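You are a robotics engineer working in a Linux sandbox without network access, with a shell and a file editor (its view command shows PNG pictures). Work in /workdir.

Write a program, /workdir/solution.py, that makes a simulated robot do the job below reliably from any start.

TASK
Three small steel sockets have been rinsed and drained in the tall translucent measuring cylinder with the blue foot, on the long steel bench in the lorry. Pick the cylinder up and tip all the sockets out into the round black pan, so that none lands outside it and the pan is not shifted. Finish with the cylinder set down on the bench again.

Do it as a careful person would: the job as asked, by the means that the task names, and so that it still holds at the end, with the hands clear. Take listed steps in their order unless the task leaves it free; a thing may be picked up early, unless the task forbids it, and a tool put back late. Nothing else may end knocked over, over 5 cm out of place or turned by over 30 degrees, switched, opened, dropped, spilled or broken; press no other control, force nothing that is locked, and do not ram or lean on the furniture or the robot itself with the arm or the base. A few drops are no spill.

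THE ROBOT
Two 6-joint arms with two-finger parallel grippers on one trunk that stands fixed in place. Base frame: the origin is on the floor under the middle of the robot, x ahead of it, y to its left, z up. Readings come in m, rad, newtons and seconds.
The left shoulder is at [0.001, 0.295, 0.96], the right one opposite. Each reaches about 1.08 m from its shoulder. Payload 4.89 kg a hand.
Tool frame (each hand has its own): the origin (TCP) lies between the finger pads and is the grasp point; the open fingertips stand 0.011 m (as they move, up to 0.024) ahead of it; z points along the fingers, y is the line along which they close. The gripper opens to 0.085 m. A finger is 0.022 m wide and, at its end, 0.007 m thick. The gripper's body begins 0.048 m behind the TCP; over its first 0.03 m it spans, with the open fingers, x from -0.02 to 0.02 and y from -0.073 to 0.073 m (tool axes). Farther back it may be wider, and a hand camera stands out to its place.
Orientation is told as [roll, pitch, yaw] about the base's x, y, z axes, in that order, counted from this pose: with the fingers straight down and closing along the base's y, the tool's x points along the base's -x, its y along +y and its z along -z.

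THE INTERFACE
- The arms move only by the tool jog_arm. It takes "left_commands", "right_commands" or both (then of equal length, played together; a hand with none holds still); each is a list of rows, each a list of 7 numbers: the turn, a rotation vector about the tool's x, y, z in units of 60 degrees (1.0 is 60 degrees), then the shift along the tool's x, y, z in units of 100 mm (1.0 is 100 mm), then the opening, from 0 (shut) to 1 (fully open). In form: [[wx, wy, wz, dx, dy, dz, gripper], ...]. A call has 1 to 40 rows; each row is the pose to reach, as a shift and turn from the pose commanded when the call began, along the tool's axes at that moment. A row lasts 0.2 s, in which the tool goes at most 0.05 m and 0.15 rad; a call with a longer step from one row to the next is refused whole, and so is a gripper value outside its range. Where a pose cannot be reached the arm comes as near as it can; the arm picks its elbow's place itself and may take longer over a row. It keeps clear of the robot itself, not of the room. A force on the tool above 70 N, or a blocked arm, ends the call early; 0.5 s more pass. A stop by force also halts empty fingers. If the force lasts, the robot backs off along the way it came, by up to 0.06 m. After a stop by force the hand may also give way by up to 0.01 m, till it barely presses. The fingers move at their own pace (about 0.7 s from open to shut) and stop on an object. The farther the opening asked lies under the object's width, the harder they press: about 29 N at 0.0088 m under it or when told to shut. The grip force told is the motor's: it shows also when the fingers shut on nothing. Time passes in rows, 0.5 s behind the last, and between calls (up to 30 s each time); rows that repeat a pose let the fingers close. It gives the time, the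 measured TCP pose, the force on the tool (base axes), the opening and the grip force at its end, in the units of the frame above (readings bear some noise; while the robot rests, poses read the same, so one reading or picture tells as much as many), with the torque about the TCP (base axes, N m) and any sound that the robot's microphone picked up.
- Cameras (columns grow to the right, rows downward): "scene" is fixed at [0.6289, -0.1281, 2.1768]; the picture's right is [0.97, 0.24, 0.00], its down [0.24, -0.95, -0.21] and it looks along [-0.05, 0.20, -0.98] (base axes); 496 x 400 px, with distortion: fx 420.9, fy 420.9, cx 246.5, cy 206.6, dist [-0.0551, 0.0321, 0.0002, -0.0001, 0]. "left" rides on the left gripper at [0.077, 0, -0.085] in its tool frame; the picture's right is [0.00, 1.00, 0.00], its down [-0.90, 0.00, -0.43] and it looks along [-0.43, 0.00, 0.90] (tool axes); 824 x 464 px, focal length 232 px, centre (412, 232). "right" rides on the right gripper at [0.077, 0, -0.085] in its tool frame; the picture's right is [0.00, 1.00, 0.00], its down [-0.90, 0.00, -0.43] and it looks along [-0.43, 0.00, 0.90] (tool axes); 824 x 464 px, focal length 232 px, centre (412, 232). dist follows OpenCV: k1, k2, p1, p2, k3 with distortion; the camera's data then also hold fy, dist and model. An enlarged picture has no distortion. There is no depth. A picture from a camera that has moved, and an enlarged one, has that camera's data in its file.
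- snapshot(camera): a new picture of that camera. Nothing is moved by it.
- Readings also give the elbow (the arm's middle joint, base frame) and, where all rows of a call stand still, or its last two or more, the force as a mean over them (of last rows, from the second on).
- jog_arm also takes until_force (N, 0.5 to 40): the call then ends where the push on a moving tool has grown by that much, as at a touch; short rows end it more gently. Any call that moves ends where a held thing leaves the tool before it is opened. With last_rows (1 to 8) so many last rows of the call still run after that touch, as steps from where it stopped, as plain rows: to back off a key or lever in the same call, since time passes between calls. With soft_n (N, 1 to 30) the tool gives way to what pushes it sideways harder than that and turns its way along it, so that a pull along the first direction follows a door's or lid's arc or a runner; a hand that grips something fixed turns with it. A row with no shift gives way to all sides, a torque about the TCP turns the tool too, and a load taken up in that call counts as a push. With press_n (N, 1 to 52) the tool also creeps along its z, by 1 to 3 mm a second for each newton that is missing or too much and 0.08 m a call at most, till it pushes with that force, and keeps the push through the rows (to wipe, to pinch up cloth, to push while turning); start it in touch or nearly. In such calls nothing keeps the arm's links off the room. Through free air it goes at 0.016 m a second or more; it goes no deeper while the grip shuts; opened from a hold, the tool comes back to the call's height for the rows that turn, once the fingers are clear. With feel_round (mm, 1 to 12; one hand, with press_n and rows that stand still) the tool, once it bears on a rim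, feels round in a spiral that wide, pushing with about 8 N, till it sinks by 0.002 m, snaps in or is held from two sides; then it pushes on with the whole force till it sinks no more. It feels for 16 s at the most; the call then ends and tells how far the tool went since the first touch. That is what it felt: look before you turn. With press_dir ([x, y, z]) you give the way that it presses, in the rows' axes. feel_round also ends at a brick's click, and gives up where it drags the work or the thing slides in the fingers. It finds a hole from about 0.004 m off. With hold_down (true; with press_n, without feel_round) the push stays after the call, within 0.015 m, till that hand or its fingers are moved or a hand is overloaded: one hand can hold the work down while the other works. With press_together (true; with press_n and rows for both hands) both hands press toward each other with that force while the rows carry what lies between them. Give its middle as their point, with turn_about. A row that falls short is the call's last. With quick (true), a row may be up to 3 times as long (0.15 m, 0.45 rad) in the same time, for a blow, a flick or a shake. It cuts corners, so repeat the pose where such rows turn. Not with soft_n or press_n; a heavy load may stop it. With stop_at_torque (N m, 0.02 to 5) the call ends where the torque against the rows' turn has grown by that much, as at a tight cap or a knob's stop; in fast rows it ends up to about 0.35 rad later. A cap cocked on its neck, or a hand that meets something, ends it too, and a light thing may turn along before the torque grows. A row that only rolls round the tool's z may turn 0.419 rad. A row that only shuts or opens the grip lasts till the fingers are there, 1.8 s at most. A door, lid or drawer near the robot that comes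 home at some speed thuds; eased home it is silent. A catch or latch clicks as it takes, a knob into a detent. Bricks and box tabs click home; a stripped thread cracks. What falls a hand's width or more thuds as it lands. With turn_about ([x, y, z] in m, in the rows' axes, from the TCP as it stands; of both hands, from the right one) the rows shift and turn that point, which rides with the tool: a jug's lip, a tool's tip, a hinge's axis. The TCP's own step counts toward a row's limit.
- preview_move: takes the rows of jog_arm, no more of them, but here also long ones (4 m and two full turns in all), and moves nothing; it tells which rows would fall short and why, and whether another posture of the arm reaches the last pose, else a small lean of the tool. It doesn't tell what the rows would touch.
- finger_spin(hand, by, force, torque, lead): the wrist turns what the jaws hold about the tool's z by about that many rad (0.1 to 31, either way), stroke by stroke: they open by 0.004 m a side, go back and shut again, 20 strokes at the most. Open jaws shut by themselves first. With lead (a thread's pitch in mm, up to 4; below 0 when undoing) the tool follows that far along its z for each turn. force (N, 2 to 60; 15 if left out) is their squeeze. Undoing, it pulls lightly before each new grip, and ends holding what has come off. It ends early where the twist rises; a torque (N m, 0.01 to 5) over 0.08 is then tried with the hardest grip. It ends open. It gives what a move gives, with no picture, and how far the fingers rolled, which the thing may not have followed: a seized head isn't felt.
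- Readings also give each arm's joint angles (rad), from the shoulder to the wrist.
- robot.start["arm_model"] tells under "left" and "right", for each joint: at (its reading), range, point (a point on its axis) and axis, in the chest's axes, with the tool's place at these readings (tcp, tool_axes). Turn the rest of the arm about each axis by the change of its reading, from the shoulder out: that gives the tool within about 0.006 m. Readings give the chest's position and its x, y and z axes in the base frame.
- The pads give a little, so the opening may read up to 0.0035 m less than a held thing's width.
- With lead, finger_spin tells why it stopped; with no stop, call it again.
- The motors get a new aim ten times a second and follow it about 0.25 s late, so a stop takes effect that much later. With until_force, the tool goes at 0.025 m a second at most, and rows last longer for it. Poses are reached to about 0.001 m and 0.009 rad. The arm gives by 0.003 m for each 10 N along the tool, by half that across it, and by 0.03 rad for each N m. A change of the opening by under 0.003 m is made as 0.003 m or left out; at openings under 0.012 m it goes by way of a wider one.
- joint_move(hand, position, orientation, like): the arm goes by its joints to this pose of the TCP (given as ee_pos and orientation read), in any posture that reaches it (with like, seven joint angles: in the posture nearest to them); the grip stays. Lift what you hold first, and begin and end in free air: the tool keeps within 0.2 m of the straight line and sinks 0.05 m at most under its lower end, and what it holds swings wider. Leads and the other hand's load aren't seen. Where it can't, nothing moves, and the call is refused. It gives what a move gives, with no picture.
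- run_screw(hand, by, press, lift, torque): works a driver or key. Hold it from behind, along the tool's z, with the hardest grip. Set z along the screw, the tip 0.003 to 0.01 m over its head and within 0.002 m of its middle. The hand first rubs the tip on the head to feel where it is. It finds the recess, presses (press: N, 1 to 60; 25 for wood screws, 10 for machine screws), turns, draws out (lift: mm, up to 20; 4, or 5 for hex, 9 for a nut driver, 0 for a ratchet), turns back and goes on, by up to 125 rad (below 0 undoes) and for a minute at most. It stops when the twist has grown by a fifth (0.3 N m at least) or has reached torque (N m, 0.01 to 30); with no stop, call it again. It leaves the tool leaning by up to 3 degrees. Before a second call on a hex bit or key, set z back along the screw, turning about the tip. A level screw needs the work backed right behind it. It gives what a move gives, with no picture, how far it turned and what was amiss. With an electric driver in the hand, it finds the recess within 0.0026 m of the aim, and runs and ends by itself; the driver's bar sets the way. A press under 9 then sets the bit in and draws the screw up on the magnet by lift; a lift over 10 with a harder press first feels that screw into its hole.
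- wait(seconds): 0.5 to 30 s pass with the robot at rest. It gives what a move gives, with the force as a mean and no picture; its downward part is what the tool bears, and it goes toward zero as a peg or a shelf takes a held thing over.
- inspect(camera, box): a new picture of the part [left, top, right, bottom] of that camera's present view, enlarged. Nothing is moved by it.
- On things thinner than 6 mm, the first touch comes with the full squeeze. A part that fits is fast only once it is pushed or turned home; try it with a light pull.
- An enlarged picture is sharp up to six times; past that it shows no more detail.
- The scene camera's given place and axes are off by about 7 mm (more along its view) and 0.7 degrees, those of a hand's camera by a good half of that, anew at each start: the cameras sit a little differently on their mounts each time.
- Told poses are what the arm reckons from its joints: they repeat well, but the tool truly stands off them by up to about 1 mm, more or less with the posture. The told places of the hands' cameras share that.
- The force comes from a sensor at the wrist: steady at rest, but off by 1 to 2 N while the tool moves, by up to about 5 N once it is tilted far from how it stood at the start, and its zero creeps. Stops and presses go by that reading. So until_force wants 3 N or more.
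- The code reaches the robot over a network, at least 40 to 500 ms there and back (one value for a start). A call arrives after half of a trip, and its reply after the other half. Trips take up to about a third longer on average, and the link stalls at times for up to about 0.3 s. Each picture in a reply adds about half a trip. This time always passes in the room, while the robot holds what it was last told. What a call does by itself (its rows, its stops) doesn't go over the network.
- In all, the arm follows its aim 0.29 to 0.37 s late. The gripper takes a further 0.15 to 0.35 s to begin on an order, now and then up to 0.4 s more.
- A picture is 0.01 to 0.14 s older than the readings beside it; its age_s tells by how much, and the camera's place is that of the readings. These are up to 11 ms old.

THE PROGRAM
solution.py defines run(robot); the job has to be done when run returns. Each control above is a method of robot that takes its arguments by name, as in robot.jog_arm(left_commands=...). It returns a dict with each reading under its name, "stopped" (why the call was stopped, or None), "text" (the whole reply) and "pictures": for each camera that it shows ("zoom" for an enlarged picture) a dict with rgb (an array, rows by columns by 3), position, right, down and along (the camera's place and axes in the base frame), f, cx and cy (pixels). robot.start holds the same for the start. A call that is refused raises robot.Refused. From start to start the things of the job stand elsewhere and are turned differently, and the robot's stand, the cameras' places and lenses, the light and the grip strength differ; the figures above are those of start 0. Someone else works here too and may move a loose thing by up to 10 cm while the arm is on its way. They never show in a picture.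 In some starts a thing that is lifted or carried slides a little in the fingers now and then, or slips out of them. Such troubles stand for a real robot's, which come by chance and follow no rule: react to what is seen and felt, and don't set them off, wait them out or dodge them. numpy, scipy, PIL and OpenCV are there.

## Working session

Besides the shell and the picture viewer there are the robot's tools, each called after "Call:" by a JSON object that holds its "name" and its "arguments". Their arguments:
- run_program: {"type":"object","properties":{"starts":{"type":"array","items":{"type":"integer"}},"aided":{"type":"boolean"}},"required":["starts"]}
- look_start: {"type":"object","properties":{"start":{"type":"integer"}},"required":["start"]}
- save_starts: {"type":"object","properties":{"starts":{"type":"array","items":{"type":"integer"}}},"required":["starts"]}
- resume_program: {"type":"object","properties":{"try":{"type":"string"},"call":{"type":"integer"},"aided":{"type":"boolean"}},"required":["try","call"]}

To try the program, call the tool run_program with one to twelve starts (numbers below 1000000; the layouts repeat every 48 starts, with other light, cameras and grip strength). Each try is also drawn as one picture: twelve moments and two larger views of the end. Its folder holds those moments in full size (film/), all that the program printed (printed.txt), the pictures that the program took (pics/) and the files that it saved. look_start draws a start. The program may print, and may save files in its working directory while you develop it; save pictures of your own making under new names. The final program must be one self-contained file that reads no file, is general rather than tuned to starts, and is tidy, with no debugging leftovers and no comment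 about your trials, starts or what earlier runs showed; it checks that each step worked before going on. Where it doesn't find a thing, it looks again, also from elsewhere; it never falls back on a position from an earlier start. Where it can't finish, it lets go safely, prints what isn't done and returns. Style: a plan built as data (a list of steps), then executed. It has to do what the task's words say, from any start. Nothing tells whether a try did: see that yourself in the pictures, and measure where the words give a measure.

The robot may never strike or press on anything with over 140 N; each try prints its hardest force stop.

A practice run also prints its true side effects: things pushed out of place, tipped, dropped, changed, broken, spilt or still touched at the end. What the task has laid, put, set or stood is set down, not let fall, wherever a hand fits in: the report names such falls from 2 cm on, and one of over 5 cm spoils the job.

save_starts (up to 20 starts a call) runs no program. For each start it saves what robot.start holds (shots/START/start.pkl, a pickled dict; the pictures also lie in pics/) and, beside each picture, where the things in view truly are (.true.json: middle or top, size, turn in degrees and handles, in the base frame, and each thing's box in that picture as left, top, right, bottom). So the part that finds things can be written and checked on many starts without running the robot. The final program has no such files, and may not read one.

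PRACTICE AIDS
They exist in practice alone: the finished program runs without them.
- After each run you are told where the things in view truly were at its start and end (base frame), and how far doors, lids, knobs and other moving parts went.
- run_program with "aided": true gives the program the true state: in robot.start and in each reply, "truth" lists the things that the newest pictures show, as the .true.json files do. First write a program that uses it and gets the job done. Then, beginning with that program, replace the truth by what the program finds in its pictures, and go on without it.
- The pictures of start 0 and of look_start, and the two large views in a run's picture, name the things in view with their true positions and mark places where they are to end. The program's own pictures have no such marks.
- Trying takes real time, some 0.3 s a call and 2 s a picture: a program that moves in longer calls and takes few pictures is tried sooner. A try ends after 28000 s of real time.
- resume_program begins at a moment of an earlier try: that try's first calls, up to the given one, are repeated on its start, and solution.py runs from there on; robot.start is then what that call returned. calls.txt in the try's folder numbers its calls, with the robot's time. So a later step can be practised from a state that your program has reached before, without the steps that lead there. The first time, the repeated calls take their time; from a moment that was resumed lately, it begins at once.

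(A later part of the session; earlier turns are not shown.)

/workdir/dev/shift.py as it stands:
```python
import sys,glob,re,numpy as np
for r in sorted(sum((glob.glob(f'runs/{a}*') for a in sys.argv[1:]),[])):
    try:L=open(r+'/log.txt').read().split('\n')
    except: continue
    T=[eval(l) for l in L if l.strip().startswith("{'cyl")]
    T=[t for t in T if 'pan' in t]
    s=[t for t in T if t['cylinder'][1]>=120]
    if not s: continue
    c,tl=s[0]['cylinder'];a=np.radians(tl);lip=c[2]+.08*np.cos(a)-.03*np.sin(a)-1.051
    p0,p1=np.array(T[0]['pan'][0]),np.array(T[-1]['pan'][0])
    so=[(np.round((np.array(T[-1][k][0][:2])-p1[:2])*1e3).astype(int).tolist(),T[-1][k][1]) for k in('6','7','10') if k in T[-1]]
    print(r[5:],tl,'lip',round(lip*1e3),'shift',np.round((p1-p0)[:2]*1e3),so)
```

```bash
cd /workdir && python3 dev/rep.py 013; python3 dev/shift.py 013
```

```text
013_start224 88.6 ['step 1,1 raw 2 err 1 pan 7'] off 5 [76, 76, 76, 75] [3]
013_start225 84.2 ['step 1,1 raw 2 err 0 pan 1'] off 4 [76, 76, 77, 76] [3]
013_start226 91.9 ['step 2,2 raw 4 err 3 pan 5'] off 7 [74, 76, 74, 73] [3]
013_start227 105.2 ['step 2,1 raw 4 err 2 pan 7'] off 4 [76, 76, 76, 76] [3]
013_start228 82.8 ['step 7,1 raw 12 err 0 pan 4'] off 4 [72, 70, 72, 73] [3]
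013_start229 73.9 ['step 5,1 raw 8 err 1 pan 3'] off 4 [90, 90, 89, 90] [3]
013_start230 139.5 ['step 2,1 raw 3 err 1 pan 6', 'step 2,1 raw 4 err 1 pan 5'] off 5 [80, 79, 80, 80, 66, 66] [3]
013_start231 75.8 ['step 4,1 raw 5 err 2 pan 4'] off 10 [87, 84, 84, 77] [3]
013_start232 92.2 ['step 5,1 raw 7 err 0 pan 6'] off 7 [74, 74, 74, 80] [3]
013_start233 79.2 ['step 2,1 raw 2 err 2 pan 5'] off 3 [84, 84, 84, 83] [3]
013_start234 91.0 ['step 1,1 raw 3 err 1 pan 3'] off 10 [82, 82, 82, 81] [3]
013_start235 88.8 ['step 3,1 raw 3 err 2 pan 3'] off 3 [85, 86, 85, 86] [2, 3]
013_start224 145 lip 91 shift [-1.  0.] [([-19, 59], 90), ([-45, 48], 90), ([-58, 27], 90)]
013_start225 145 lip 99 shift [0. 2.] [([26, 41], 90), ([-31, 78], 90), ([-9, 62], 90)]
013_start226 145 lip 99 shift [0. 2.] [([88, 5], 90), ([36, 74], 90), ([-17, 83], 90)]
013_start227 145 lip 97 shift [0. 0.] [([58, 72], 90), ([11, 89], 90), ([30, 66], 90)]
013_start228 145 lip 99 shift [0. 0.] [([-17, 87], 90), ([6, 29], 90), ([-62, 56], 90)]
013_start229 145 lip 99 shift [0. 1.] [([30, 70], 90), ([4, 51], 90), ([-15, 82], 180)]
013_start230 145 lip 99 shift [0. 0.] [([31, 38], 90), ([19, 81], 90), ([-19, 73], 180)]
013_start231 145 lip 98 shift [0. 0.] [([60, 41], 90), ([35, 58], 90), ([2, 89], 90)]
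013_start232 145 lip 99 shift [0. 0.] [([38, 80], 90), ([17, 74], 90), ([-49, 62], 90)]
013_start233 145 lip 99 shift [0. 0.] [([19, 85], 90), ([1, 92], 50), ([-24, 90], 180)]
013_start234 145 lip 99 shift [0. 0.] [([24, 79], 90), ([-14, 58], 90), ([-38, 72], 90)]
013_start235 145 lip 97 shift [-1.  2.] [([-32, 88], 180), ([37, 82], 90), ([-72, 52], 90)]
```

```bash
cd /workdir && cat mk.sh && wc -l src/*.py && cat src/a_geom.py src/b_plan.py
```

```text
#!/bin/bash
# ./mk.sh -> clean build; ./mk.sh 1 'X = ..' -> dev build with overrides
cd /workdir
cat src/a_geom.py src/b_plan.py src/c_vis.py src/d_job.py > solution.py
if [ -n "$1" ]; then cat src/z_dev.py >> solution.py; printf "DEV_PICS = $1\nDEV_PEEP = 0\n$2\n" >> solution.py; fi
python3 -m py_compile solution.py
  162 src/a_geom.py
  190 src/b_plan.py
  167 src/c_vis.py
  332 src/d_job.py
   43 src/z_dev.py
  894 total
"""Tip the sockets out of the measuring cylinder into the pan, then stand the cylinder on the bench.

A level hand takes the cylinder from the side and rolls it over with the mouth low in the pan.
Where no arm reaches both things, one arm first stands the cylinder within reach of the other.
After any trouble the cylinder is set down, the bench is looked at again and a new plan is made.
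"""
import warnings
from collections import namedtuple
from contextlib import suppress

import cv2
import numpy as np
from scipy.ndimage import gaussian_filter1d
from scipy.optimize import least_squares
from scipy.spatial.transform import Rotation, Slerp

# Sizes of the workplace and of the things, in metres.
BENCH = 1.051
BENCH_AREA = ((0.85, 0.05), (0.35, 0.70))       # middle and half size of the part that is searched
INBOARD = 0.70                                  # x from which a place is well clear of the bench's edge
TUBE_R, TUBE_H = 0.030, 0.160
FOOT_R, FOOT_H = 0.046, 0.005
PAN_R, PAN_H, FLOOR_R, FLOOR_H = 0.118, 0.071, 0.106, 0.003
SOCKETS = 3

# How the cylinder is handled.
GRIP_H = 0.082                                  # height of the grasp over the foot's underside
GRIP_DEPTH = 0.004                              # of the tube's axis behind the middle of the pads
SLIDE = 0.015                                   # down through the fingers that calls for a new grasp
SLID_H = 0.105                                  # grasp height to allow for after such a slide
LOWEST = 0.06                                   # that a level hand may come to the bench
LIFT = 0.04                                     # of the foot over the bench while it is carried
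STANDOFF = 0.13                                 # of the hand before it goes in
TRANSIT = BENCH + TUBE_H + 0.09                 # height at which an empty hand clears everything
GAP = 0.012                                     # kept from the bench and the pan
BESIDE_PAN = PAN_R + FOOT_R + 0.03              # least distance at which the cylinder is stood by the pan
DOUBT = 0.012                                   # in the pan's measured place
SAFE_TILT, FULL_TILT = 70, 145                  # degrees: nothing slides out yet; all slides out
POUR_RATE = 0.2                                 # rad/s between the two
OPENING = 0.085                                 # of the fingers
OPEN, SHUT = 1.0, 0.0
SIDES = ("right", "left")
CAMERAS = ("scene", "left", "right")
ROUNDS, POURS = 14, 2                           # at the most

UP = np.array([0.0, 0.0, 1.0])
FINGERS_DOWN = np.diag([-1.0, 1.0, -1.0])
FINGERS_AHEAD = np.array([[0.0, 0.0, 1.0], [0.0, -1.0, 0.0], [1.0, 0.0, 0.0]])    # camera on top

Pose = namedtuple("Pose", "p R")


# ------------------------------------------------------------------------------------- geometry

def turn(axis, angle):
    c, s = np.cos(angle), np.sin(angle)
    return np.array({"x": [[1, 0, 0], [0, c, -s], [0, s, c]],
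                     "y": [[c, 0, s], [0, 1, 0], [-s, 0, c]],
                     "z": [[c, -s, 0], [s, c, 0], [0, 0, 1]]}[axis])


def level(xy, z, heading):
    return Pose(np.array([xy[0], xy[1], z]), turn("z", heading) @ FINGERS_AHEAD)


def shifted(pose, up=0.0, back=0.0):
    return Pose(pose.p + up * UP - back * pose.R[:, 2], pose.R)


def distance(a, b):
    return float(np.linalg.norm(np.subtract(a, b)))


def angle_between(a, b):
    return float(np.arccos(np.clip((np.trace(a.T @ b) - 1) / 2, -1, 1)))


def ease(t):
    t = np.clip(t, 0, 1)
    return t * t * (3 - 2 * t)


def circle(n):
    a = np.arange(n) * 2 * np.pi / n
    return np.stack([np.cos(a), np.sin(a)], -1)


def interpolate(poses, knots, at):
    points = np.array([pose.p for pose in poses])
    turns = Slerp(knots, Rotation.from_matrix([pose.R for pose in poses]))(at).as_matrix()
    places = np.stack([np.interp(at, knots, column) for column in points.T], -1)
    return [Pose(p, R) for p, R in zip(places, turns)]


def line(a, b):
    """Closely spaced poses from a to b, both included."""
    n = int(max(distance(a.p, b.p) / 0.025, angle_between(a.R, b.R) / 0.1)) + 2
    return interpolate([a, b], [0, 1], np.linspace(0, 1, n))


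class Arm:
    """Kinematics of one arm, from the robot's own description of its joints."""

    def __init__(self, model, chest):
        self.points = np.array(model["point"]) + chest
        self.axes = np.array(model["axis"])
        self.home = np.array(model["at"])
        self.limits = np.array(model["range"])
        self.tool = Pose(np.array(model["tcp"]) + chest, np.array(model["tool_axes"]).T)
        self.base, self.mirror = self.points[0], np.sign(self.axes[0, 2])
        across = self.axes[1]
        self.upper, self.fore = (np.linalg.norm(np.cross(self.points[j] - self.points[i], across))
                                 for i, j in ((1, 3), (3, 4)))
        self.offset = (self.tool.p - self.base) @ across
        self.knuckle = abs((self.points[6] - self.points[5]) @ self.axes[5])
        self.hand = abs((self.tool.p - self.points[5]) @ self.axes[6])

    def forward(self, joints):
        p, R = self.tool
        for point, axis, by in list(zip(self.points, self.axes, joints - self.home))[::-1]:
            Q = Rotation.from_rotvec(axis * by).as_matrix()
            p, R = point + Q @ (p - point), Q @ R
        return Pose(p, R)

    def solve(self, route):
        """Joint angles (elbow up, forearm over the hand) and points on the links along a route.

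        None where a pose is out of reach or near a limit or a singular posture.
        """
        p, R = np.array([pose.p for pose in route]), np.array([pose.R for pose in route])
        fingers = R[:, :, 2]
        wrist = p - self.hand * fingers - self.base
        radius = np.hypot(wrist[:, 0], wrist[:, 1])
        if radius.min() < abs(self.offset) + 0.06:
            return None
        swing = np.arctan2(wrist[:, 1], wrist[:, 0]) - np.arcsin(self.offset / radius)
        out = np.stack([np.cos(swing), np.sin(swing), 0 * swing], -1)
        across = np.cross(UP, out)
        hang = np.cross(across, fingers)
        sine = np.linalg.norm(hang, axis=1)
        if sine.min() < 0.45:
            return None
        hang /= sine[:, None]
        end = wrist - self.knuckle * hang
        ahead, high = (end * out).sum(1), end[:, 2]
        bend = (ahead ** 2 + high ** 2 - self.upper ** 2 - self.fore ** 2) / (2 * self.upper * self.fore)
        if bend.max() > np.cos(0.25) or bend.min() < np.cos(2.55):
            return None
        q3 = np.arccos(bend)
        q2 = np.arctan2(ahead, high) - np.arctan2(self.fore * np.sin(q3), self.upper + self.fore * bend)
        q4 = q2 + q3 - np.arctan2(-hang[:, 2], (hang * out).sum(1))
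        q5 = np.arctan2(-sine, self.mirror * (fingers * across).sum(1))
        q6 = np.arctan2(self.mirror * (R[:, :, 1] * hang).sum(1), -(R[:, :, 0] * hang).sum(1))
        joints = np.stack([self.mirror * swing, q2, 0 * q2, q3, q4, q5, q6], -1)
        slack = np.minimum(joints - self.limits[:, 0], self.limits[:, 1] - joints)
        if np.delete(slack, 2, axis=1).min() < 0.1:
            return None
        elbow = self.upper * (np.sin(q2)[:, None] * out + np.cos(q2)[:, None] * UP)
        links = [elbow + t * (end - self.offset * across - elbow) for t in (0, 0.25, 0.5, 0.75, 1)]
        return joints, self.base + np.concatenate(links + [end, wrist])


# ------------------------------------------------------------------------------------- routes

def hand_shape(opening):
    """Balls (x, y, z, radius in the tool's frame) that enclose the hand, its camera and the wrist."""
    half = [(0, opening / 2 + 0.004, 0.010, 0.014), (0, opening / 2 + 0.006, -0.010, 0.016),
            (0, opening / 2 + 0.012, -0.032, 0.020), (0, opening / 4 + 0.031, -0.060, 0.023),
            (0, 0.025, -0.085, 0.032), (0.072, 0.025, -0.095, 0.024)]
    body = [(0, 0, z, 0.042) for z in (-0.11, -0.14, -0.17)]
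    wrist = [(0, 0, z, 0.052) for z in (-0.20, -0.23, -0.26)]
    return np.array(half + [(x, -y, z, r) for x, y, z, r in half] + body + wrist)


def cylinder_shape(grip_h):
    """Points on the held cylinder, as balls of no size in the tool's frame."""
    rings = [(0, FOOT_R), (FOOT_H, FOOT_R)] + [(h, TUBE_R) for h in np.linspace(0.02, TUBE_H, 10)]
    return np.array([(h - grip_h, r * c, r * s, 0) for h, r in rings for c, s in circle(16)])


def balls(route, shape):
    return np.array([pose.p + shape[:, :3] @ pose.R.T for pose in route]), shape[:, 3]


def shortfall(route, shape, pan):
    """By how much each pose has to rise to keep its gap from the bench and from the pan's wall."""
    centres, radii = balls(route, shape)
    reach = radii + GAP
    radial = np.linalg.norm(centres[..., :2] - pan, axis=-1)
    aside = np.maximum(np.abs(radial - (PAN_R + FLOOR_R) / 2) - (PAN_R - FLOOR_R) / 2 - DOUBT, 0)
    over_rim = BENCH + PAN_H + np.sqrt(np.maximum(reach ** 2 - aside ** 2, 0))
    return (np.where(aside < reach, over_rim, BENCH + FLOOR_H + reach) - centres[..., 2]).max(1)


def raised(route, rise, slope):
    """The route lifted by at least `rise`, changing by no more than `slope` from pose to pose."""
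    index = np.arange(len(route))
    rise = (rise - slope * np.abs(index[:, None] - index)).max(1)
    return [shifted(pose, up=up) for pose, up in zip(route, rise)]


Pour = namedtuple("Pour", "heading hand short")


class Planner:
    """Finds routes that the arms can follow and that keep clear of the bench, pan and vice."""

    TILTS = np.arange(0, FULL_TILT + 1, 5)

    def __init__(self, arms):
        self.arms = arms
        self.pan = None
        self.vice = np.inf                      # y of its near side
        self.grip_h = GRIP_H

    def loaded(self):
        return np.vstack([hand_shape(2 * TUBE_R), cylinder_shape(self.grip_h)])

    def joints(self, side, route, shape):
        """Joint angles along a route, or None where the arm cannot follow it freely."""
        solved = self.arms[side].solve(route)
        if solved is None:
            return None
        joints, links = solved
        centres, radii = balls(route, shape)
        links = links[links[:, 0] > 0.42]
        if (centres[..., 1] + radii).max() > self.vice - GAP or np.any(links[:, 1] > self.vice - 0.06):
            return None
        return None if np.any(links[:, 2] < BENCH + 0.075) else joints

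    def free(self, side, route):
        """Whether the open hand can follow a route."""
        shape = hand_shape(OPENING)
        return shortfall(route, shape, self.pan).max() <= 0 and self.joints(side, route, shape) is not None

    def headings(self, side, xy):
        away = xy - self.arms[side].base[:2]
        return np.arctan2(away[1], away[0]) + np.radians(np.arange(-60, 61, 7.5))

    def grasp_cost(self, side, xy, heading):
        """How awkward it is to take or leave the cylinder at xy that way; inf if it cannot be done."""
        at = level(xy, BENCH + GRIP_H, heading)
        way_in = [shifted(at, back=back) for back in np.linspace(STANDOFF, 0, 6)]
        above = [level(way_in[0].p, TRANSIT, heading), shifted(at, up=LIFT)]
        shape = hand_shape(OPENING)
        joints = self.joints(side, above + way_in, shape)
        if joints is None or shortfall(way_in, shape, self.pan).max() > 0:
            return np.inf
        centres, radii = balls(way_in, shape)
        room = (np.linalg.norm(centres[..., :2] - self.pan, axis=-1) - radii).min() - PAN_R
        return (0.3 * abs(joints[-1, 5] + np.pi / 2) + 10 * max(0.07 - room, 0)
                + 2 * max(0.7 - joints[:, 3].min(), 0) + 2 * max(joints[:, 3].max() - 2.2, 0))

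    def grasp(self, side, xy):
        """(cost, heading) of the best way to the cylinder at xy."""
        return min((self.grasp_cost(side, xy, heading), heading) for heading in self.headings(side, xy))

    def views(self, side, xy, heading):
        """Poses from which to look at the cylinder: one from the side if there is room, then one head on."""
        def view(by):
            return shifted(level(xy, BENCH + GRIP_H + 0.062, heading + by), back=STANDOFF)

        for by in (0.55, -0.55, 0.4, -0.4):
            if self.free(side, [level(view(by).p, TRANSIT, heading + by)] + line(view(by), view(0))):
                return [view(by), view(0)]
        return [view(0)]

    def pour_route(self, pour):
        """One pose for each of TILTS: upright beside the pan at first, then mouth down inside it."""
        swing = turn("z", pour.heading)
        ahead, flow = swing[:, 0], pour.hand * swing[:, 1]
        lip = np.array([TUBE_H - self.grip_h, -pour.hand * TUBE_R, 0])
        route = []
        for tilt in self.TILTS:
            R = swing @ turn("x", -pour.hand * np.radians(tilt)) @ FINGERS_AHEAD
            behind = 0.025 + (1 - ease(tilt / 80)) * (PAN_R + FOOT_R - TUBE_R + 0.03)
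            place = np.append(self.pan, BENCH) - behind * flow - pour.short * ahead
            route.append(Pose(place - R @ lip, R))
        heights = np.array([pose.p[2] for pose in route])
        rise = shortfall(route, self.loaded(), self.pan)
        heights_needed = np.maximum(heights + rise, (BENCH + self.grip_h + LIFT) * (self.TILTS < 30))
        flat = [shifted(pose, up=-z) for pose, z in zip(route, heights)]
        return raised(flat, heights_needed, 0.008)

    def pour_cost(self, side, pour):
        route = self.pour_route(pour)
        joints = self.joints(side, route, self.loaded())
        if joints is None:
            return np.inf
        near_edge = max(self.pan[0] - 0.04 - route[0].p[0], 0)
        return (6 * pour.short + 5 * near_edge + 0.2 * abs(joints[0, 5] + np.pi / 2)
                + 2 * max(0.55 - joints[:, 3].min(), 0))

    def pour(self, side, start):
        """(cost, Pour) of the best way to empty the cylinder that now is at `start`."""
        options = []
        for heading in self.headings(side, self.pan)[::2]:
            hand = 1 if (self.pan - start) @ turn("z", heading)[:2, 1] > 0 else -1
            options += [Pour(heading, hand, short) for short in (0, 0.025, 0.05)]
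        return min((self.pour_cost(side, pour), pour) for pour in options)

    def view_of_pan(self, side):
        """A pose from which that hand's camera sees the pan's floor between the fingers, or None."""
        for back, dip in ((0.13, 0.6), (0.18, 0.45), (0.24, 0.3)):
            for heading in self.headings(side, self.pan)[[8, 6, 10]]:
                pose = shifted(level(self.pan, TRANSIT, heading), back=back)
                pose = Pose(pose.p, pose.R @ turn("y", -dip))
                if self.free(side, [pose]):
                    return pose
        return None

    def carry_route(self, a, b):
        """From a to b with the cylinder upright, rising where something would graze the pan."""
        route = line(a, b)
        return raised(route, np.maximum(shortfall(route, self.loaded(), self.pan), 0), 0.02) + [b]

    def may_leave(self, side, pose):
        """Whether a hand at that pose can stand the cylinder straight down and let go."""
        heading = np.arctan2(pose.R[1, 2], pose.R[0, 2])
        return (pose.R[2, 0] > 0.998 and distance(pose.p[:2], self.pan) > BESIDE_PAN
                and np.isfinite(self.grasp_cost(side, pose.p[:2], heading)))

    def spot_near(self, side, wish):
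        """The place on the bench nearest to `wish` where that hand can leave the cylinder, or None."""
        for spot in [wish] + [wish + reach * way for reach in np.arange(0.02, 0.25, 0.02) for way in circle(12)]:
            if (spot[0] >= min(wish[0], INBOARD) and distance(spot, self.pan) > BESIDE_PAN
                    and np.isfinite(self.grasp(side, spot)[0])):
                return spot
        return None

    def spots(self, xy):
        """Free places on the bench: between the place where the cylinder stood and the pan."""
        span = distance(xy, self.pan)
        along = (xy - self.pan) / span
        across = np.array([-along[1], along[0]])
        places = [self.pan + d * along + e * across for d in np.arange(BESIDE_PAN + 0.02, span, 0.03)
                  for e in (0, -0.04, 0.04, -0.1, 0.1)]
        return [place for place in places if place[0] >= min(xy[0], self.pan[0], INBOARD)]

    def share(self, xy):
        """(cost, arm that pours, arm that first brings the cylinder over or None, place for that)."""
        options = []
        for side, other in (SIDES, SIDES[::-1]):
            pouring = self.pour(side, xy)[0]
            options.append((pouring + self.grasp(side, xy)[0], side, None, xy))
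            fetching = self.grasp(other, xy)[0]
            if np.isfinite(pouring + fetching):
                options += [(2 + pouring + fetching + self.grasp(other, spot)[0] + self.grasp(side, spot)[0],
                             side, other, spot) for spot in self.spots(xy)]
        return min(options, key=lambda option: option[0])
```

```bash
cd /workdir && cat src/c_vis.py
```

```text
# ------------------------------------------------------------------------------------- seeing

def project(picture, points):
    offset = points - picture["position"]
    depth = offset @ picture["along"]
    depth = np.where(depth > 0.01, depth, np.nan)
    x, y = offset @ picture["right"] / depth, offset @ picture["down"] / depth
    if picture.get("dist") is not None:
        k1, k2, p1, p2, k3 = picture["dist"]
        r = x * x + y * y
        gain = 1 + r * (k1 + r * (k2 + r * k3))
        x, y = x * gain + 2 * p1 * x * y + p2 * (r + 2 * x * x), y * gain + p1 * (r + 2 * y * y) + 2 * p2 * x * y
    return np.stack([picture["cx"] + picture["f"] * x, picture["cy"] + picture.get("fy", picture["f"]) * y], -1)


def sample(picture, image, xy, z):
    """The image's values at a 2-D array of places in the room; NaN outside the picture."""
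    pixels = project(picture, np.dstack([xy, np.broadcast_to(z, xy.shape[:2])]))
    pixels = np.nan_to_num(pixels, nan=-9).astype(np.float32) - 0.5
    return cv2.remap(image, pixels[..., 0], pixels[..., 1], cv2.INTER_LINEAR, borderValue=[np.nan] * 4)


def log_colours(picture):
    """Log of red, green and blue, with the picture's colour cast taken out."""
    logs = np.log(cv2.GaussianBlur(picture["rgb"].astype(np.float32), (0, 0), 0.7) + 12)
    return logs - np.median(logs - logs[..., 1:2], axis=(0, 1))


def grid(centre, half, step):
    xs, ys = (np.arange(-h, h + step / 2, step) for h in np.broadcast_to(half, 2))
    return np.stack(np.meshgrid(xs, ys, indexing="ij"), -1) + centre


def edge(picture, image, centres, normals, radius, z, gap):
    """For each centre and direction: +1 where the image falls across the circle, -1 where it rises."""
    inner, outer = (sample(picture, image, centres[:, None] + r * normals, z) for r in (radius - gap, radius + gap))
    return np.nan_to_num(np.tanh(inner - outer))


def facing_away(picture, centres, normals, radius):
    """Slope of the line of sight along each outward normal of a circle; above 0 on its far side."""
    camera = picture["position"]
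    return ((centres[:, None] + radius * normals - camera[:2]) * normals).sum(-1) / (camera[2] - BENCH)


def mean_over(shown, values):
    return (values * shown).sum(1) / np.maximum(shown.sum(1), 0.45 * shown.shape[1])


def search(score, centre, half, finest):
    """The best centre for a round outline and its score, coarse to fine."""
    for step, gap, count in ((0.008, 0.007, 32), (0.002, 0.004, 64), (0.0005, finest, 96)):
        centres = grid(centre, half, step).reshape(-1, 2)
        scores = score(centres, circle(count), gap)
        centre, half = centres[scores.argmax()], 2 * step
    return centre, scores.max()


def blueness(picture):
    logs = log_colours(picture)
    return (logs[..., 2] - logs[..., 0]) * (logs[..., 1] - logs[..., 0] > 0.08)


def foot_outline(picture, centres, normals):
    """Height of the foot's outline as the camera sees it, and where the tube does not hide it."""
    camera = picture["position"]
    rim = (FOOT_R - 0.004) * normals
    sight = (camera[:2] - centres[:, None] - rim) * TUBE_H / (camera[2] - BENCH)
    nearest = np.clip(-(rim * sight).sum(-1) / (sight * sight).sum(-1), 0, 1)
    shown = np.linalg.norm(rim + nearest[..., None] * sight, axis=-1) > TUBE_R
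    return BENCH + FOOT_H * (facing_away(picture, centres, normals, FOOT_R) > 0), shown


def find_foot(picture, centre, half):
    """Where the blue foot stands on the bench, or None."""
    blue = 2 * np.clip((blueness(picture) - 0.2) / 0.25, 0, 1)

    def score(centres, normals, gap):
        z, shown = foot_outline(picture, centres, normals)
        return mean_over(shown, edge(picture, blue, centres, normals, FOOT_R, z, gap))

    xy, quality = search(score, centre, half, 0.003)
    return xy if quality > 0.6 else None


def range_foot(picture, xy):
    """Corrects the foot's place in a close view by its apparent size, which the camera's mount cannot falsify."""
    normals, radii = circle(180), FOOT_R + np.arange(-0.008, 0.008, 0.0002)
    (z,), (shown,) = foot_outline(picture, xy[None], normals)
    normals, z = normals[shown], z[shown]
    rgb = picture["rgb"].astype(np.float32)
    profiles = sample(picture, rgb[..., 2] - rgb[..., 0], xy + radii[:, None] * normals[:, None], z[:, None])
    falls = -gaussian_filter1d(np.nan_to_num(profiles), 4, axis=1, order=1)
    points = radii[falls.argmax(1), None] * normals
    fit = least_squares(lambda v: np.linalg.norm(points - v[:2], axis=1) - v[2], [0, 0, FOOT_R],
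                        loss="cauchy", f_scale=0.0007).x
    camera = picture["position"][:2]
    return camera + (xy + fit[:2] - camera) / np.clip(fit[2] / FOOT_R, 0.88, 1.12)


def find_pan(picture, centre, half):
    """Where the pan stands, by its dark inner wall between the rim and the floor; or None."""
    light = 5 * log_colours(picture).mean(-1)

    def score(centres, normals, gap):
        shown = facing_away(picture, centres, normals, PAN_R) > -0.05
        floor = edge(picture, light, centres, normals, FLOOR_R, BENCH + FLOOR_H, gap)
        rim = edge(picture, light, centres, normals, PAN_R, BENCH + PAN_H, gap)
        return mean_over(shown, (floor - rim) / 2)

    xy, quality = search(score, centre, half, 0.003)
    return xy if quality > 0.55 else None


def find_vice(picture, beyond):
    """The y at which the deep blue vice begins to the left of y = beyond; inf if none is in view."""
    logs = log_colours(picture)
    places = grid((BENCH_AREA[0][0], beyond + 0.5), (0.3, 0.5), 0.004)
    deep_blue = sample(picture, logs[..., 2] - logs[..., 1], places, BENCH) > 0.4
    deep_blue = cv2.morphologyEx(deep_blue.astype(np.uint8), cv2.MORPH_OPEN, np.ones((5, 5))) > 0
    return places[deep_blue][:, 1].min() if deep_blue.any() else np.inf


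def rim_height(picture, pose):
    """How far the held tube's rim stands over the fingers, from its outline in that hand's camera."""
    light = np.log(cv2.GaussianBlur(picture["rgb"].astype(np.float32).mean(-1), (0, 0), 1.2) + 12)
    flanks, rims = (np.tanh(np.abs(cv2.Sobel(light, -1, *order)) / 0.07) for order in ((1, 0), (0, 1)))
    eye = (picture["position"] - pose.p) @ pose.R
    arc = np.radians(np.r_[-60:61:10, 130:231:20])

    def score(seats, tolerance):
        top, aside, deep, lean = seats.T[..., None]

        def strength(image, along, angle):
            x, y, z = np.broadcast_arrays(along, TUBE_R * np.sin(angle), -TUBE_R * np.cos(angle))
            local = np.stack([x * np.cos(lean) - z * np.sin(lean), aside + y,
                              deep + x * np.sin(lean) + z * np.cos(lean)], -1)
            points = pose.p + local @ pose.R.T
            spread = cv2.GaussianBlur(cv2.dilate(image, np.ones((tolerance, tolerance))), (0, 0), tolerance / 4)
            return np.nan_to_num(sample(picture, spread, points[..., :2], points[..., 2])).mean(1)

        along = top * np.linspace(0.2, 1, 10)
        tangent = np.arccos(TUBE_R / (deep + along * lean - eye[2]))
        return strength(flanks, along, tangent) + strength(flanks, along, -tangent) + 2 * strength(rims, top, arc)

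    seat = np.array([0.06, 0, 0, 0])            # the rim's height, shift across and along the fingers, lean
    for tolerance, spans in ((5, ((0.045, 61), (0.006, 5), (0.018, 10), (0.2, 9))),
                             (1, ((0.003, 13), (0.002, 7), (0.004, 9), (0.05, 7)))):
        seats = seat + np.stack(np.meshgrid(*(np.linspace(-h, h, n) for h, n in spans)), -1).reshape(-1, 4)
        seat = seats[score(seats, tolerance).argmax()]
    return seat[0]


def count_sockets(picture, pan):
    """How many sockets an enlarged picture shows in the pan, by their blue bands."""
    places = grid(pan, PAN_R, 0.0005)
    logs = log_colours(picture)
    blue = sample(picture, logs[..., 2] - logs[..., 0], places, BENCH + 0.012)
    inside = (np.linalg.norm(places - pan, axis=-1) < PAN_R) & np.isfinite(blue)
    bands = (inside & (blue > np.median(blue[inside]) + 0.25)).astype(np.uint8)
    bands = cv2.morphologyEx(bands, cv2.MORPH_OPEN, np.ones((2, 2)))
    count, labels = cv2.connectedComponents(cv2.dilate(bands, np.ones((4, 4))))
    lengths = np.array([np.ptp(places[labels * bands == label] @ circle(16).T, axis=0).max()
                        for label in range(1, count)])
    return int((lengths > 0.011).sum() + (lengths > 0.025).sum())           # two bands may touch
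```

```bash
cd /workdir && cat src/d_job.py; cat src/z_dev.py
```

```text
# ------------------------------------------------------------------------------------- doing

class Retry(Exception):
    """A step did not work out: look again and make a new plan."""


class GiveUp(Exception):
    """The job cannot be finished."""


class Job:
    ASIDE = np.array([-0.35, -0.25, 0, 1.15, 0.90, np.pi / 2, -0.35])       # fingers down, out of the way
    READY = np.array([-0.25, -0.30, 0, 1.75, -0.12, -1.32, 0.0])            # fingers ahead, over everything

    def __init__(self, robot):
        self.robot = robot
        self.state = robot.start
        chest = np.array(self.state["chest position"])
        self.arms = {side: Arm(self.state["arm_model"][side], chest) for side in SIDES}
        self.planner = Planner(self.arms)
        self.grip = {side: OPEN for side in SIDES}
        self.bias = np.zeros(2)                 # true place less the scene camera's
        self.cylinder = None                    # where it stands, or last stood
        self.standing = False                   # seen upright on the bench since it was last handled
        self.rim = None                         # its height over the fingers as they took hold
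        self.pours = 0
        self.in_pan = 0                         # sockets seen there

    # Moving

    def pose(self, side):
        R = Rotation.from_euler("xyz", self.state[side + "_orientation"]).as_matrix() @ FINGERS_DOWN
        return Pose(np.array(self.state[side + "_ee_pos"]), R)

    def angles(self, side):
        return np.array(self.state[side + "_joint angles"])

    def holding(self, side):
        return self.grip[side] == SHUT and self.state[side + "_gripper_width"] > TUBE_R

    def jog(self, side, poses, **options):
        now = self.pose(side)
        rows = [[*Rotation.from_matrix(now.R.T @ pose.R).as_rotvec() / np.radians(60),
                 *now.R.T @ (pose.p - now.p) / 0.1, self.grip[side]] for pose in poses]
        self.state = self.robot.jog_arm(**{side + "_commands": np.array(rows).tolist()}, **options)

    def glide(self, side, route, speed=0.14, rate=0.45):
        """Follows a route, starting and stopping gently; speed and rate are means, per second."""
        poses = [self.pose(side)] + list(route)
        times = np.cumsum([0] + [max(distance(a.p, b.p) / speed, angle_between(a.R, b.R) / rate, 1e-4)
                                 for a, b in zip(poses, poses[1:])])
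        calls = int(times[-1] / 7.4) + 1
        rows = int(times[-1] / calls / 0.2) + 3
        for call in range(calls):
            at = (call + ease(np.arange(1, rows + 1) / rows)) / calls * times[-1]
            part = interpolate(poses, times, np.minimum(at, times[-1]))
            self.jog(side, part)
            self.confirm(side, part[-1])

    def confirm(self, side, goal):
        if self.state["stopped"]:
            raise Retry(f"the {side} arm was stopped: {self.state['stopped']}")
        if self.grip[side] == SHUT and not self.holding(side):
            raise Retry(f"the cylinder is not in the {side} hand")
        now = self.pose(side)
        if distance(now.p, goal.p) > 0.012 or angle_between(now.R, goal.R) > 0.08:
            raise Retry(f"the {side} arm fell short of its goal")

    def swing(self, side, goal):
        """Goes straight in joint space, on one side of the wrist's singular posture."""
        self.glide(side, [self.arms[side].forward(joints) for joints in np.linspace(self.angles(side), goal, 20)])

    def cross(self, side, goal):
        """Takes the wrist through its singular posture by a short move of the joints."""
        pose = self.arms[side].forward(goal)
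        with warnings.catch_warnings():
            warnings.simplefilter("ignore")                     # gimbal lock does no harm here
            orientation = Rotation.from_matrix(pose.R @ FINGERS_DOWN).as_euler("xyz")
        try:
            self.state = self.robot.joint_move(hand=side, position=pose.p.tolist(),
                                               orientation=orientation.tolist(), like=goal.tolist())
        except self.robot.Refused:
            self.swing(side, goal)
        if np.abs(self.angles(side) - goal).max() > 0.5:
            raise Retry(f"the {side} wrist did not turn over")

    def go_up(self, side):
        now = self.pose(side)
        if now.p[2] < TRANSIT - 0.01:
            self.glide(side, [shifted(now, up=TRANSIT - now.p[2])])
        self.glide(side, [self.arms[side].forward(self.READY)])

    def set_grip(self, side, grip):
        self.grip[side] = grip
        self.jog(side, [self.pose(side)] * 2)

    # Looking

    def picture(self, camera):
        return self.robot.snapshot(camera=camera)["pictures"][camera]

    def locate(self, find):
        """Where a thing stands, from the first camera that shows it; else looks again from other postures."""
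        for steps in ([], [(self.stand_aside,)], [(self.get_ready, side) for side in SIDES]):
            execute(steps)
            for camera in CAMERAS:
                xy = find(self.picture(camera), *BENCH_AREA)
                if xy is not None:
                    return xy + self.bias if camera == "scene" else xy
        return None

    def sockets_seen(self, camera, pan):
        picture = self.picture(camera)
        outline = project(picture, np.column_stack([pan + PAN_R * circle(16), np.full(16, BENCH)]))
        outline = np.clip(outline, 0, picture["rgb"].shape[1::-1])
        box = np.concatenate([outline.min(0), outline.max(0)]).astype(int).tolist()
        return count_sockets(self.robot.inspect(camera=camera, box=box)["pictures"]["zoom"], pan)

    def look_into_pan(self):
        """Counts the sockets in it; the wall may hide one from the scene camera, so a hand looks too."""
        self.in_pan = self.sockets_seen("scene", self.planner.pan - self.bias)
        for side in SIDES:
            if self.in_pan < SOCKETS and self.angles(side)[5] < 0:
                view = self.planner.view_of_pan(side)
                if view is not None:
                    self.glide(side, [view])
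                    self.in_pan = max(self.in_pan, self.sockets_seen(side, self.planner.pan))
                    self.go_up(side)

    def survey(self):
        pan = self.locate(find_pan)
        if pan is None:
            raise GiveUp("no camera shows the pan")
        self.planner.pan = pan
        self.planner.vice = min(find_vice(self.robot.start["pictures"][camera], pan[1]) for camera in CAMERAS[:2])
        if self.pours:
            self.look_into_pan()
        xy = self.locate(find_foot)
        if xy is None:
            raise GiveUp("no camera shows the cylinder standing on the bench")
        self.cylinder, self.standing = xy, True

    def watch_pan(self):
        """Measures the pan's place again, unless an arm hides it."""
        xy = find_pan(self.picture("scene"), self.planner.pan - self.bias, 0.13)
        if xy is not None and distance(xy + self.bias, self.planner.pan) > 0.012:
            self.planner.pan = xy + self.bias
            raise Retry("the pan has moved")

    def watch_cylinder(self):
        xy = find_foot(self.picture("scene"), self.cylinder - self.bias, 0.13)
        if xy is not None and distance(xy + self.bias, self.cylinder) > 0.018:
            raise Retry("the cylinder has moved")

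    def sight(self, side, expected, tolerance):
        """The cylinder's place as a hand's camera has it."""
        picture = self.picture(side)
        xy = find_foot(picture, expected, 0.15)
        if xy is None:
            raise Retry(f"the {side} camera does not show the cylinder")
        xy = range_foot(picture, xy)
        if distance(xy, expected) > tolerance:
            raise Retry("the cylinder is not where it was")
        return xy

    def check_hold(self, side):
        if rim_height(self.picture(side), self.pose(side)) < self.rim - SLIDE:
            self.planner.grip_h = SLID_H
            raise Retry("the cylinder has slid down in the fingers")

    # Steps

    def stand_aside(self):
        for side in SIDES:
            if self.angles(side)[5] > 0 and np.abs(self.angles(side) - self.ASIDE).max() > 0.1:
                self.swing(side, self.ASIDE)

    def get_ready(self, side):
        if self.angles(side)[5] > 0:
            before, after = (self.ASIDE + (self.READY - self.ASIDE) * (bend - self.ASIDE[5])
                             / (self.READY[5] - self.ASIDE[5]) for bend in (0.28, -0.28))
            self.swing(side, before)
            self.cross(side, after)
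        self.swing(side, self.READY)

    def approach(self, side):
        """Brings the open hand round the cylinder, measuring its place on the way."""
        cost, heading = self.planner.grasp(side, self.cylinder)
        if not np.isfinite(cost):
            raise Retry(f"the {side} hand has no way to the cylinder")
        views = self.planner.views(side, self.cylinder, heading)
        self.glide(side, [shifted(views[0], up=TRANSIT - views[0].p[2])])
        self.watch_cylinder()
        places = []
        for view in views:
            self.glide(side, [view])
            places.append(self.sight(side, *((places[0], 0.014) if places else (self.cylinder, 0.055))))
        error = np.zeros(2)
        if len(views) == 2:                     # the error of the camera's mount turns with the hand
            first, second = (view.R[:2, 1:] for view in views)
            error = second @ np.linalg.solve(first - second, places[0] - places[1])
        self.cylinder = places[-1] - error
        seen = find_foot(self.picture("scene"), self.cylinder, 0.05)
        if seen is not None:
            self.planner.pan = self.planner.pan - self.bias + self.cylinder - seen
            self.bias = self.cylinder - seen
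        self.watch_pan()
        at = level(self.cylinder, BENCH + GRIP_H, heading)
        self.glide(side, [shifted(at, back=STANDOFF), shifted(at, back=0.07)], speed=0.09)
        self.sight(side, places[-1], 0.009)
        self.glide(side, [shifted(at, back=-GRIP_DEPTH)], speed=0.06)

    def pick_up(self, side):
        at = self.pose(side)
        self.standing = False
        self.set_grip(side, SHUT)
        if abs(self.state[side + "_gripper_width"] - 2 * TUBE_R) > 0.005:
            self.set_grip(side, OPEN)
            raise Retry("the fingers did not close across the tube")
        self.rim = rim_height(self.picture(side), self.pose(side))
        self.glide(side, [shifted(at, up=LIFT)], speed=0.06)
        self.check_hold(side)

    def carry(self, side, goal):
        self.glide(side, self.planner.carry_route(self.pose(side), goal), speed=0.1)

    def tip(self, side):
        self.watch_pan()
        cost, pour = self.planner.pour(side, self.cylinder)
        if not np.isfinite(cost):
            raise Retry(f"the {side} arm does not reach the pan")
        route = self.planner.pour_route(pour)
        self.carry(side, route[0])
        self.check_hold(side)
        self.watch_pan()
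        safe = list(self.planner.TILTS).index(SAFE_TILT)
        self.glide(side, route[:safe + 1], speed=0.08, rate=0.35)
        self.watch_pan()
        self.pours += 1
        self.glide(side, route[safe:], speed=0.08, rate=POUR_RATE)
        self.state = self.robot.wait(seconds=1.0)
        self.glide(side, route[::-1], speed=0.1)
        self.check_hold(side)

    def bring_to(self, side, wish=None):
        """Carries the cylinder over a free place near `wish`, or near where it was taken from."""
        spot = self.planner.spot_near(side, self.cylinder if wish is None else wish)
        spot = self.cylinder if spot is None else spot
        heading = self.planner.grasp(side, spot)[1]
        self.carry(side, level(spot, BENCH + self.planner.grip_h + LIFT, heading))

    def set_down(self, side):
        """Lowers the cylinder till its foot meets the bench, and lets go."""
        for _ in range(3):                      # a touch that comes early counts only if it comes again
            top = self.pose(side)
            steps = np.linspace(0, BENCH + LOWEST - top.p[2], 21)[1:]
            self.jog(side, [shifted(top, up=up) for up in steps], until_force=4)
            z = self.pose(side).p[2]
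            if z < BENCH + GRIP_H + 0.008 or z > top.p[2] - 0.006:
                break
        self.cylinder, self.planner.grip_h = self.pose(side).p[:2], GRIP_H
        self.set_grip(side, OPEN)

    def withdraw(self, side):
        if self.grip[side] == SHUT:
            self.set_grip(side, OPEN)
        back = shifted(self.pose(side), back=0.07)
        if self.planner.free(side, [back]):
            self.glide(side, [back], speed=0.08)
        self.go_up(side)

    # Plans: lists of (step, arguments...)

    def plan_to_clear(self):
        """Empties the hands and takes them up from the bench."""
        steps = []
        for side in SIDES:
            now = self.pose(side)
            if self.holding(side):
                if not self.planner.may_leave(side, now):
                    steps.append((self.bring_to, side, now.p[:2]))
                steps.append((self.set_down, side))
            if self.grip[side] == SHUT or now.p[2] < TRANSIT + 0.005:
                steps.append((self.withdraw, side))
        return steps

    def plan_to_pour(self):
        if self.pours >= POURS:
            raise GiveUp("tipping the cylinder again brought no more sockets into view")
        cost, side, helper, spot = self.planner.share(self.cylinder)
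        if not np.isfinite(cost):
            raise GiveUp("the arms cannot bring the cylinder over the pan")

        def handle(hand, *errands):
            return [(self.get_ready, hand), (self.approach, hand), (self.pick_up, hand), *errands,
                    (self.set_down, hand), (self.withdraw, hand)]

        relay = handle(helper, (self.bring_to, helper, spot)) if helper else []
        return [(self.stand_aside,)] + relay + handle(side, (self.tip, side), (self.bring_to, side))

    def undone(self):
        parts = []
        if self.in_pan < SOCKETS:
            parts.append(f"{self.in_pan} of {SOCKETS} sockets were seen in the pan")
        if not self.standing:
            parts.append("the cylinder was not seen standing on the bench")
        return parts


def execute(steps):
    for step, *arguments in steps:
        step(*arguments)


def run(robot):
    job = Job(robot)
    for _ in range(ROUNDS):
        try:
            execute(job.plan_to_clear())
            job.survey()
            if not job.undone():
                print("Done: the sockets lie in the pan and the cylinder stands on the bench.")
                return
            execute(job.plan_to_pour())
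        except (Retry, robot.Refused) as trouble:
            print(f"Looking again, because {trouble}.")
        except GiveUp as reason:
            print(f"Giving up, because {reason}.")
            break
    with suppress(Retry, robot.Refused):
        execute(job.plan_to_clear())
    print("Not done: " + "; ".join(job.undone()) + ".")


# ---- dev wrapper
_run = run
import builtins as _b
_log = open('log.txt', 'w')
def log(*a): _b.print(*a, file=_log, flush=True)
def print(*a): log('SAY', *a); _b.print(*a)
def _truth(r):
    return {t['name'].replace('measuring ', '').replace('drain ', '').replace(' mm socket', ''): (t['centre'], t.get('tilt')) for t in r.get('truth') or [] if 'vice' not in t['name']}
class _Spy:
    def __init__(s, robot): s.r = robot; s.start = robot.start; s.Refused = robot.Refused; s.side = 'right'
    def __getattr__(s, name):
        def f(**kw):
            try: r = getattr(s.r, name)(**kw)
            except s.Refused as e:
                log('REFUSED', name, e); raise
            if name in ('jog_arm', 'joint_move', 'wait'):
                s.side = h = kw.get('hand') or ('left' if 'left_commands' in kw else 'right' if 'right_commands' in kw else s.side)
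                extra = [l for l in r['text'].split('\n') if not l.startswith(('left', 'right', 'chest', 'time', 'stopped'))]
                log(r['time'], name, h, r[h + '_ee_pos'], 'w', r[h + '_gripper_width'], r[h + '_grip_force'], 'F', r[h + '_wrist_force'], r[h + '_torque'], r['stopped'], extra)
                if DEV_PICS and name != 'joint_move' and r[h + '_gripper_width'] < .08:
                    t = s.r.snapshot(camera='scene'); log('      ', _truth(t))
            elif 'truth' in r: log('   pic', kw.get('camera'), _truth(r))
            return r
        return f
def _wrap(name):
    g = globals()[name]
    def f(*a, **k):
        r = g(*a, **k); log('   ', name, np.round(r, 4).tolist() if isinstance(r, (np.ndarray, float, list)) else r); return r
    globals()[name] = f
def _step(name):
    g = getattr(Job, name)
    def f(self, *a):
        log('STEP', name, *a); r = g(self, *a); log('  END', name, self.cylinder, self.planner.pan, self.bias); return r
    setattr(Job, name, f)
def run(robot):
    for n in [n for n in globals() if n.startswith(('find_', 'range_', 'rim_h', 'count_')) or n == 'search']: _wrap(n)
    for n in ('survey', 'approach', 'pick_up', 'tip', 'bring_to', 'set_down', 'withdraw'): _step(n)
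    if DEV_PEEP:
        old = Job.sockets_seen
        Job.sockets_seen = lambda self, camera, pan: old(self, camera, pan) * (camera != 'scene')
    _run(_Spy(robot))
```

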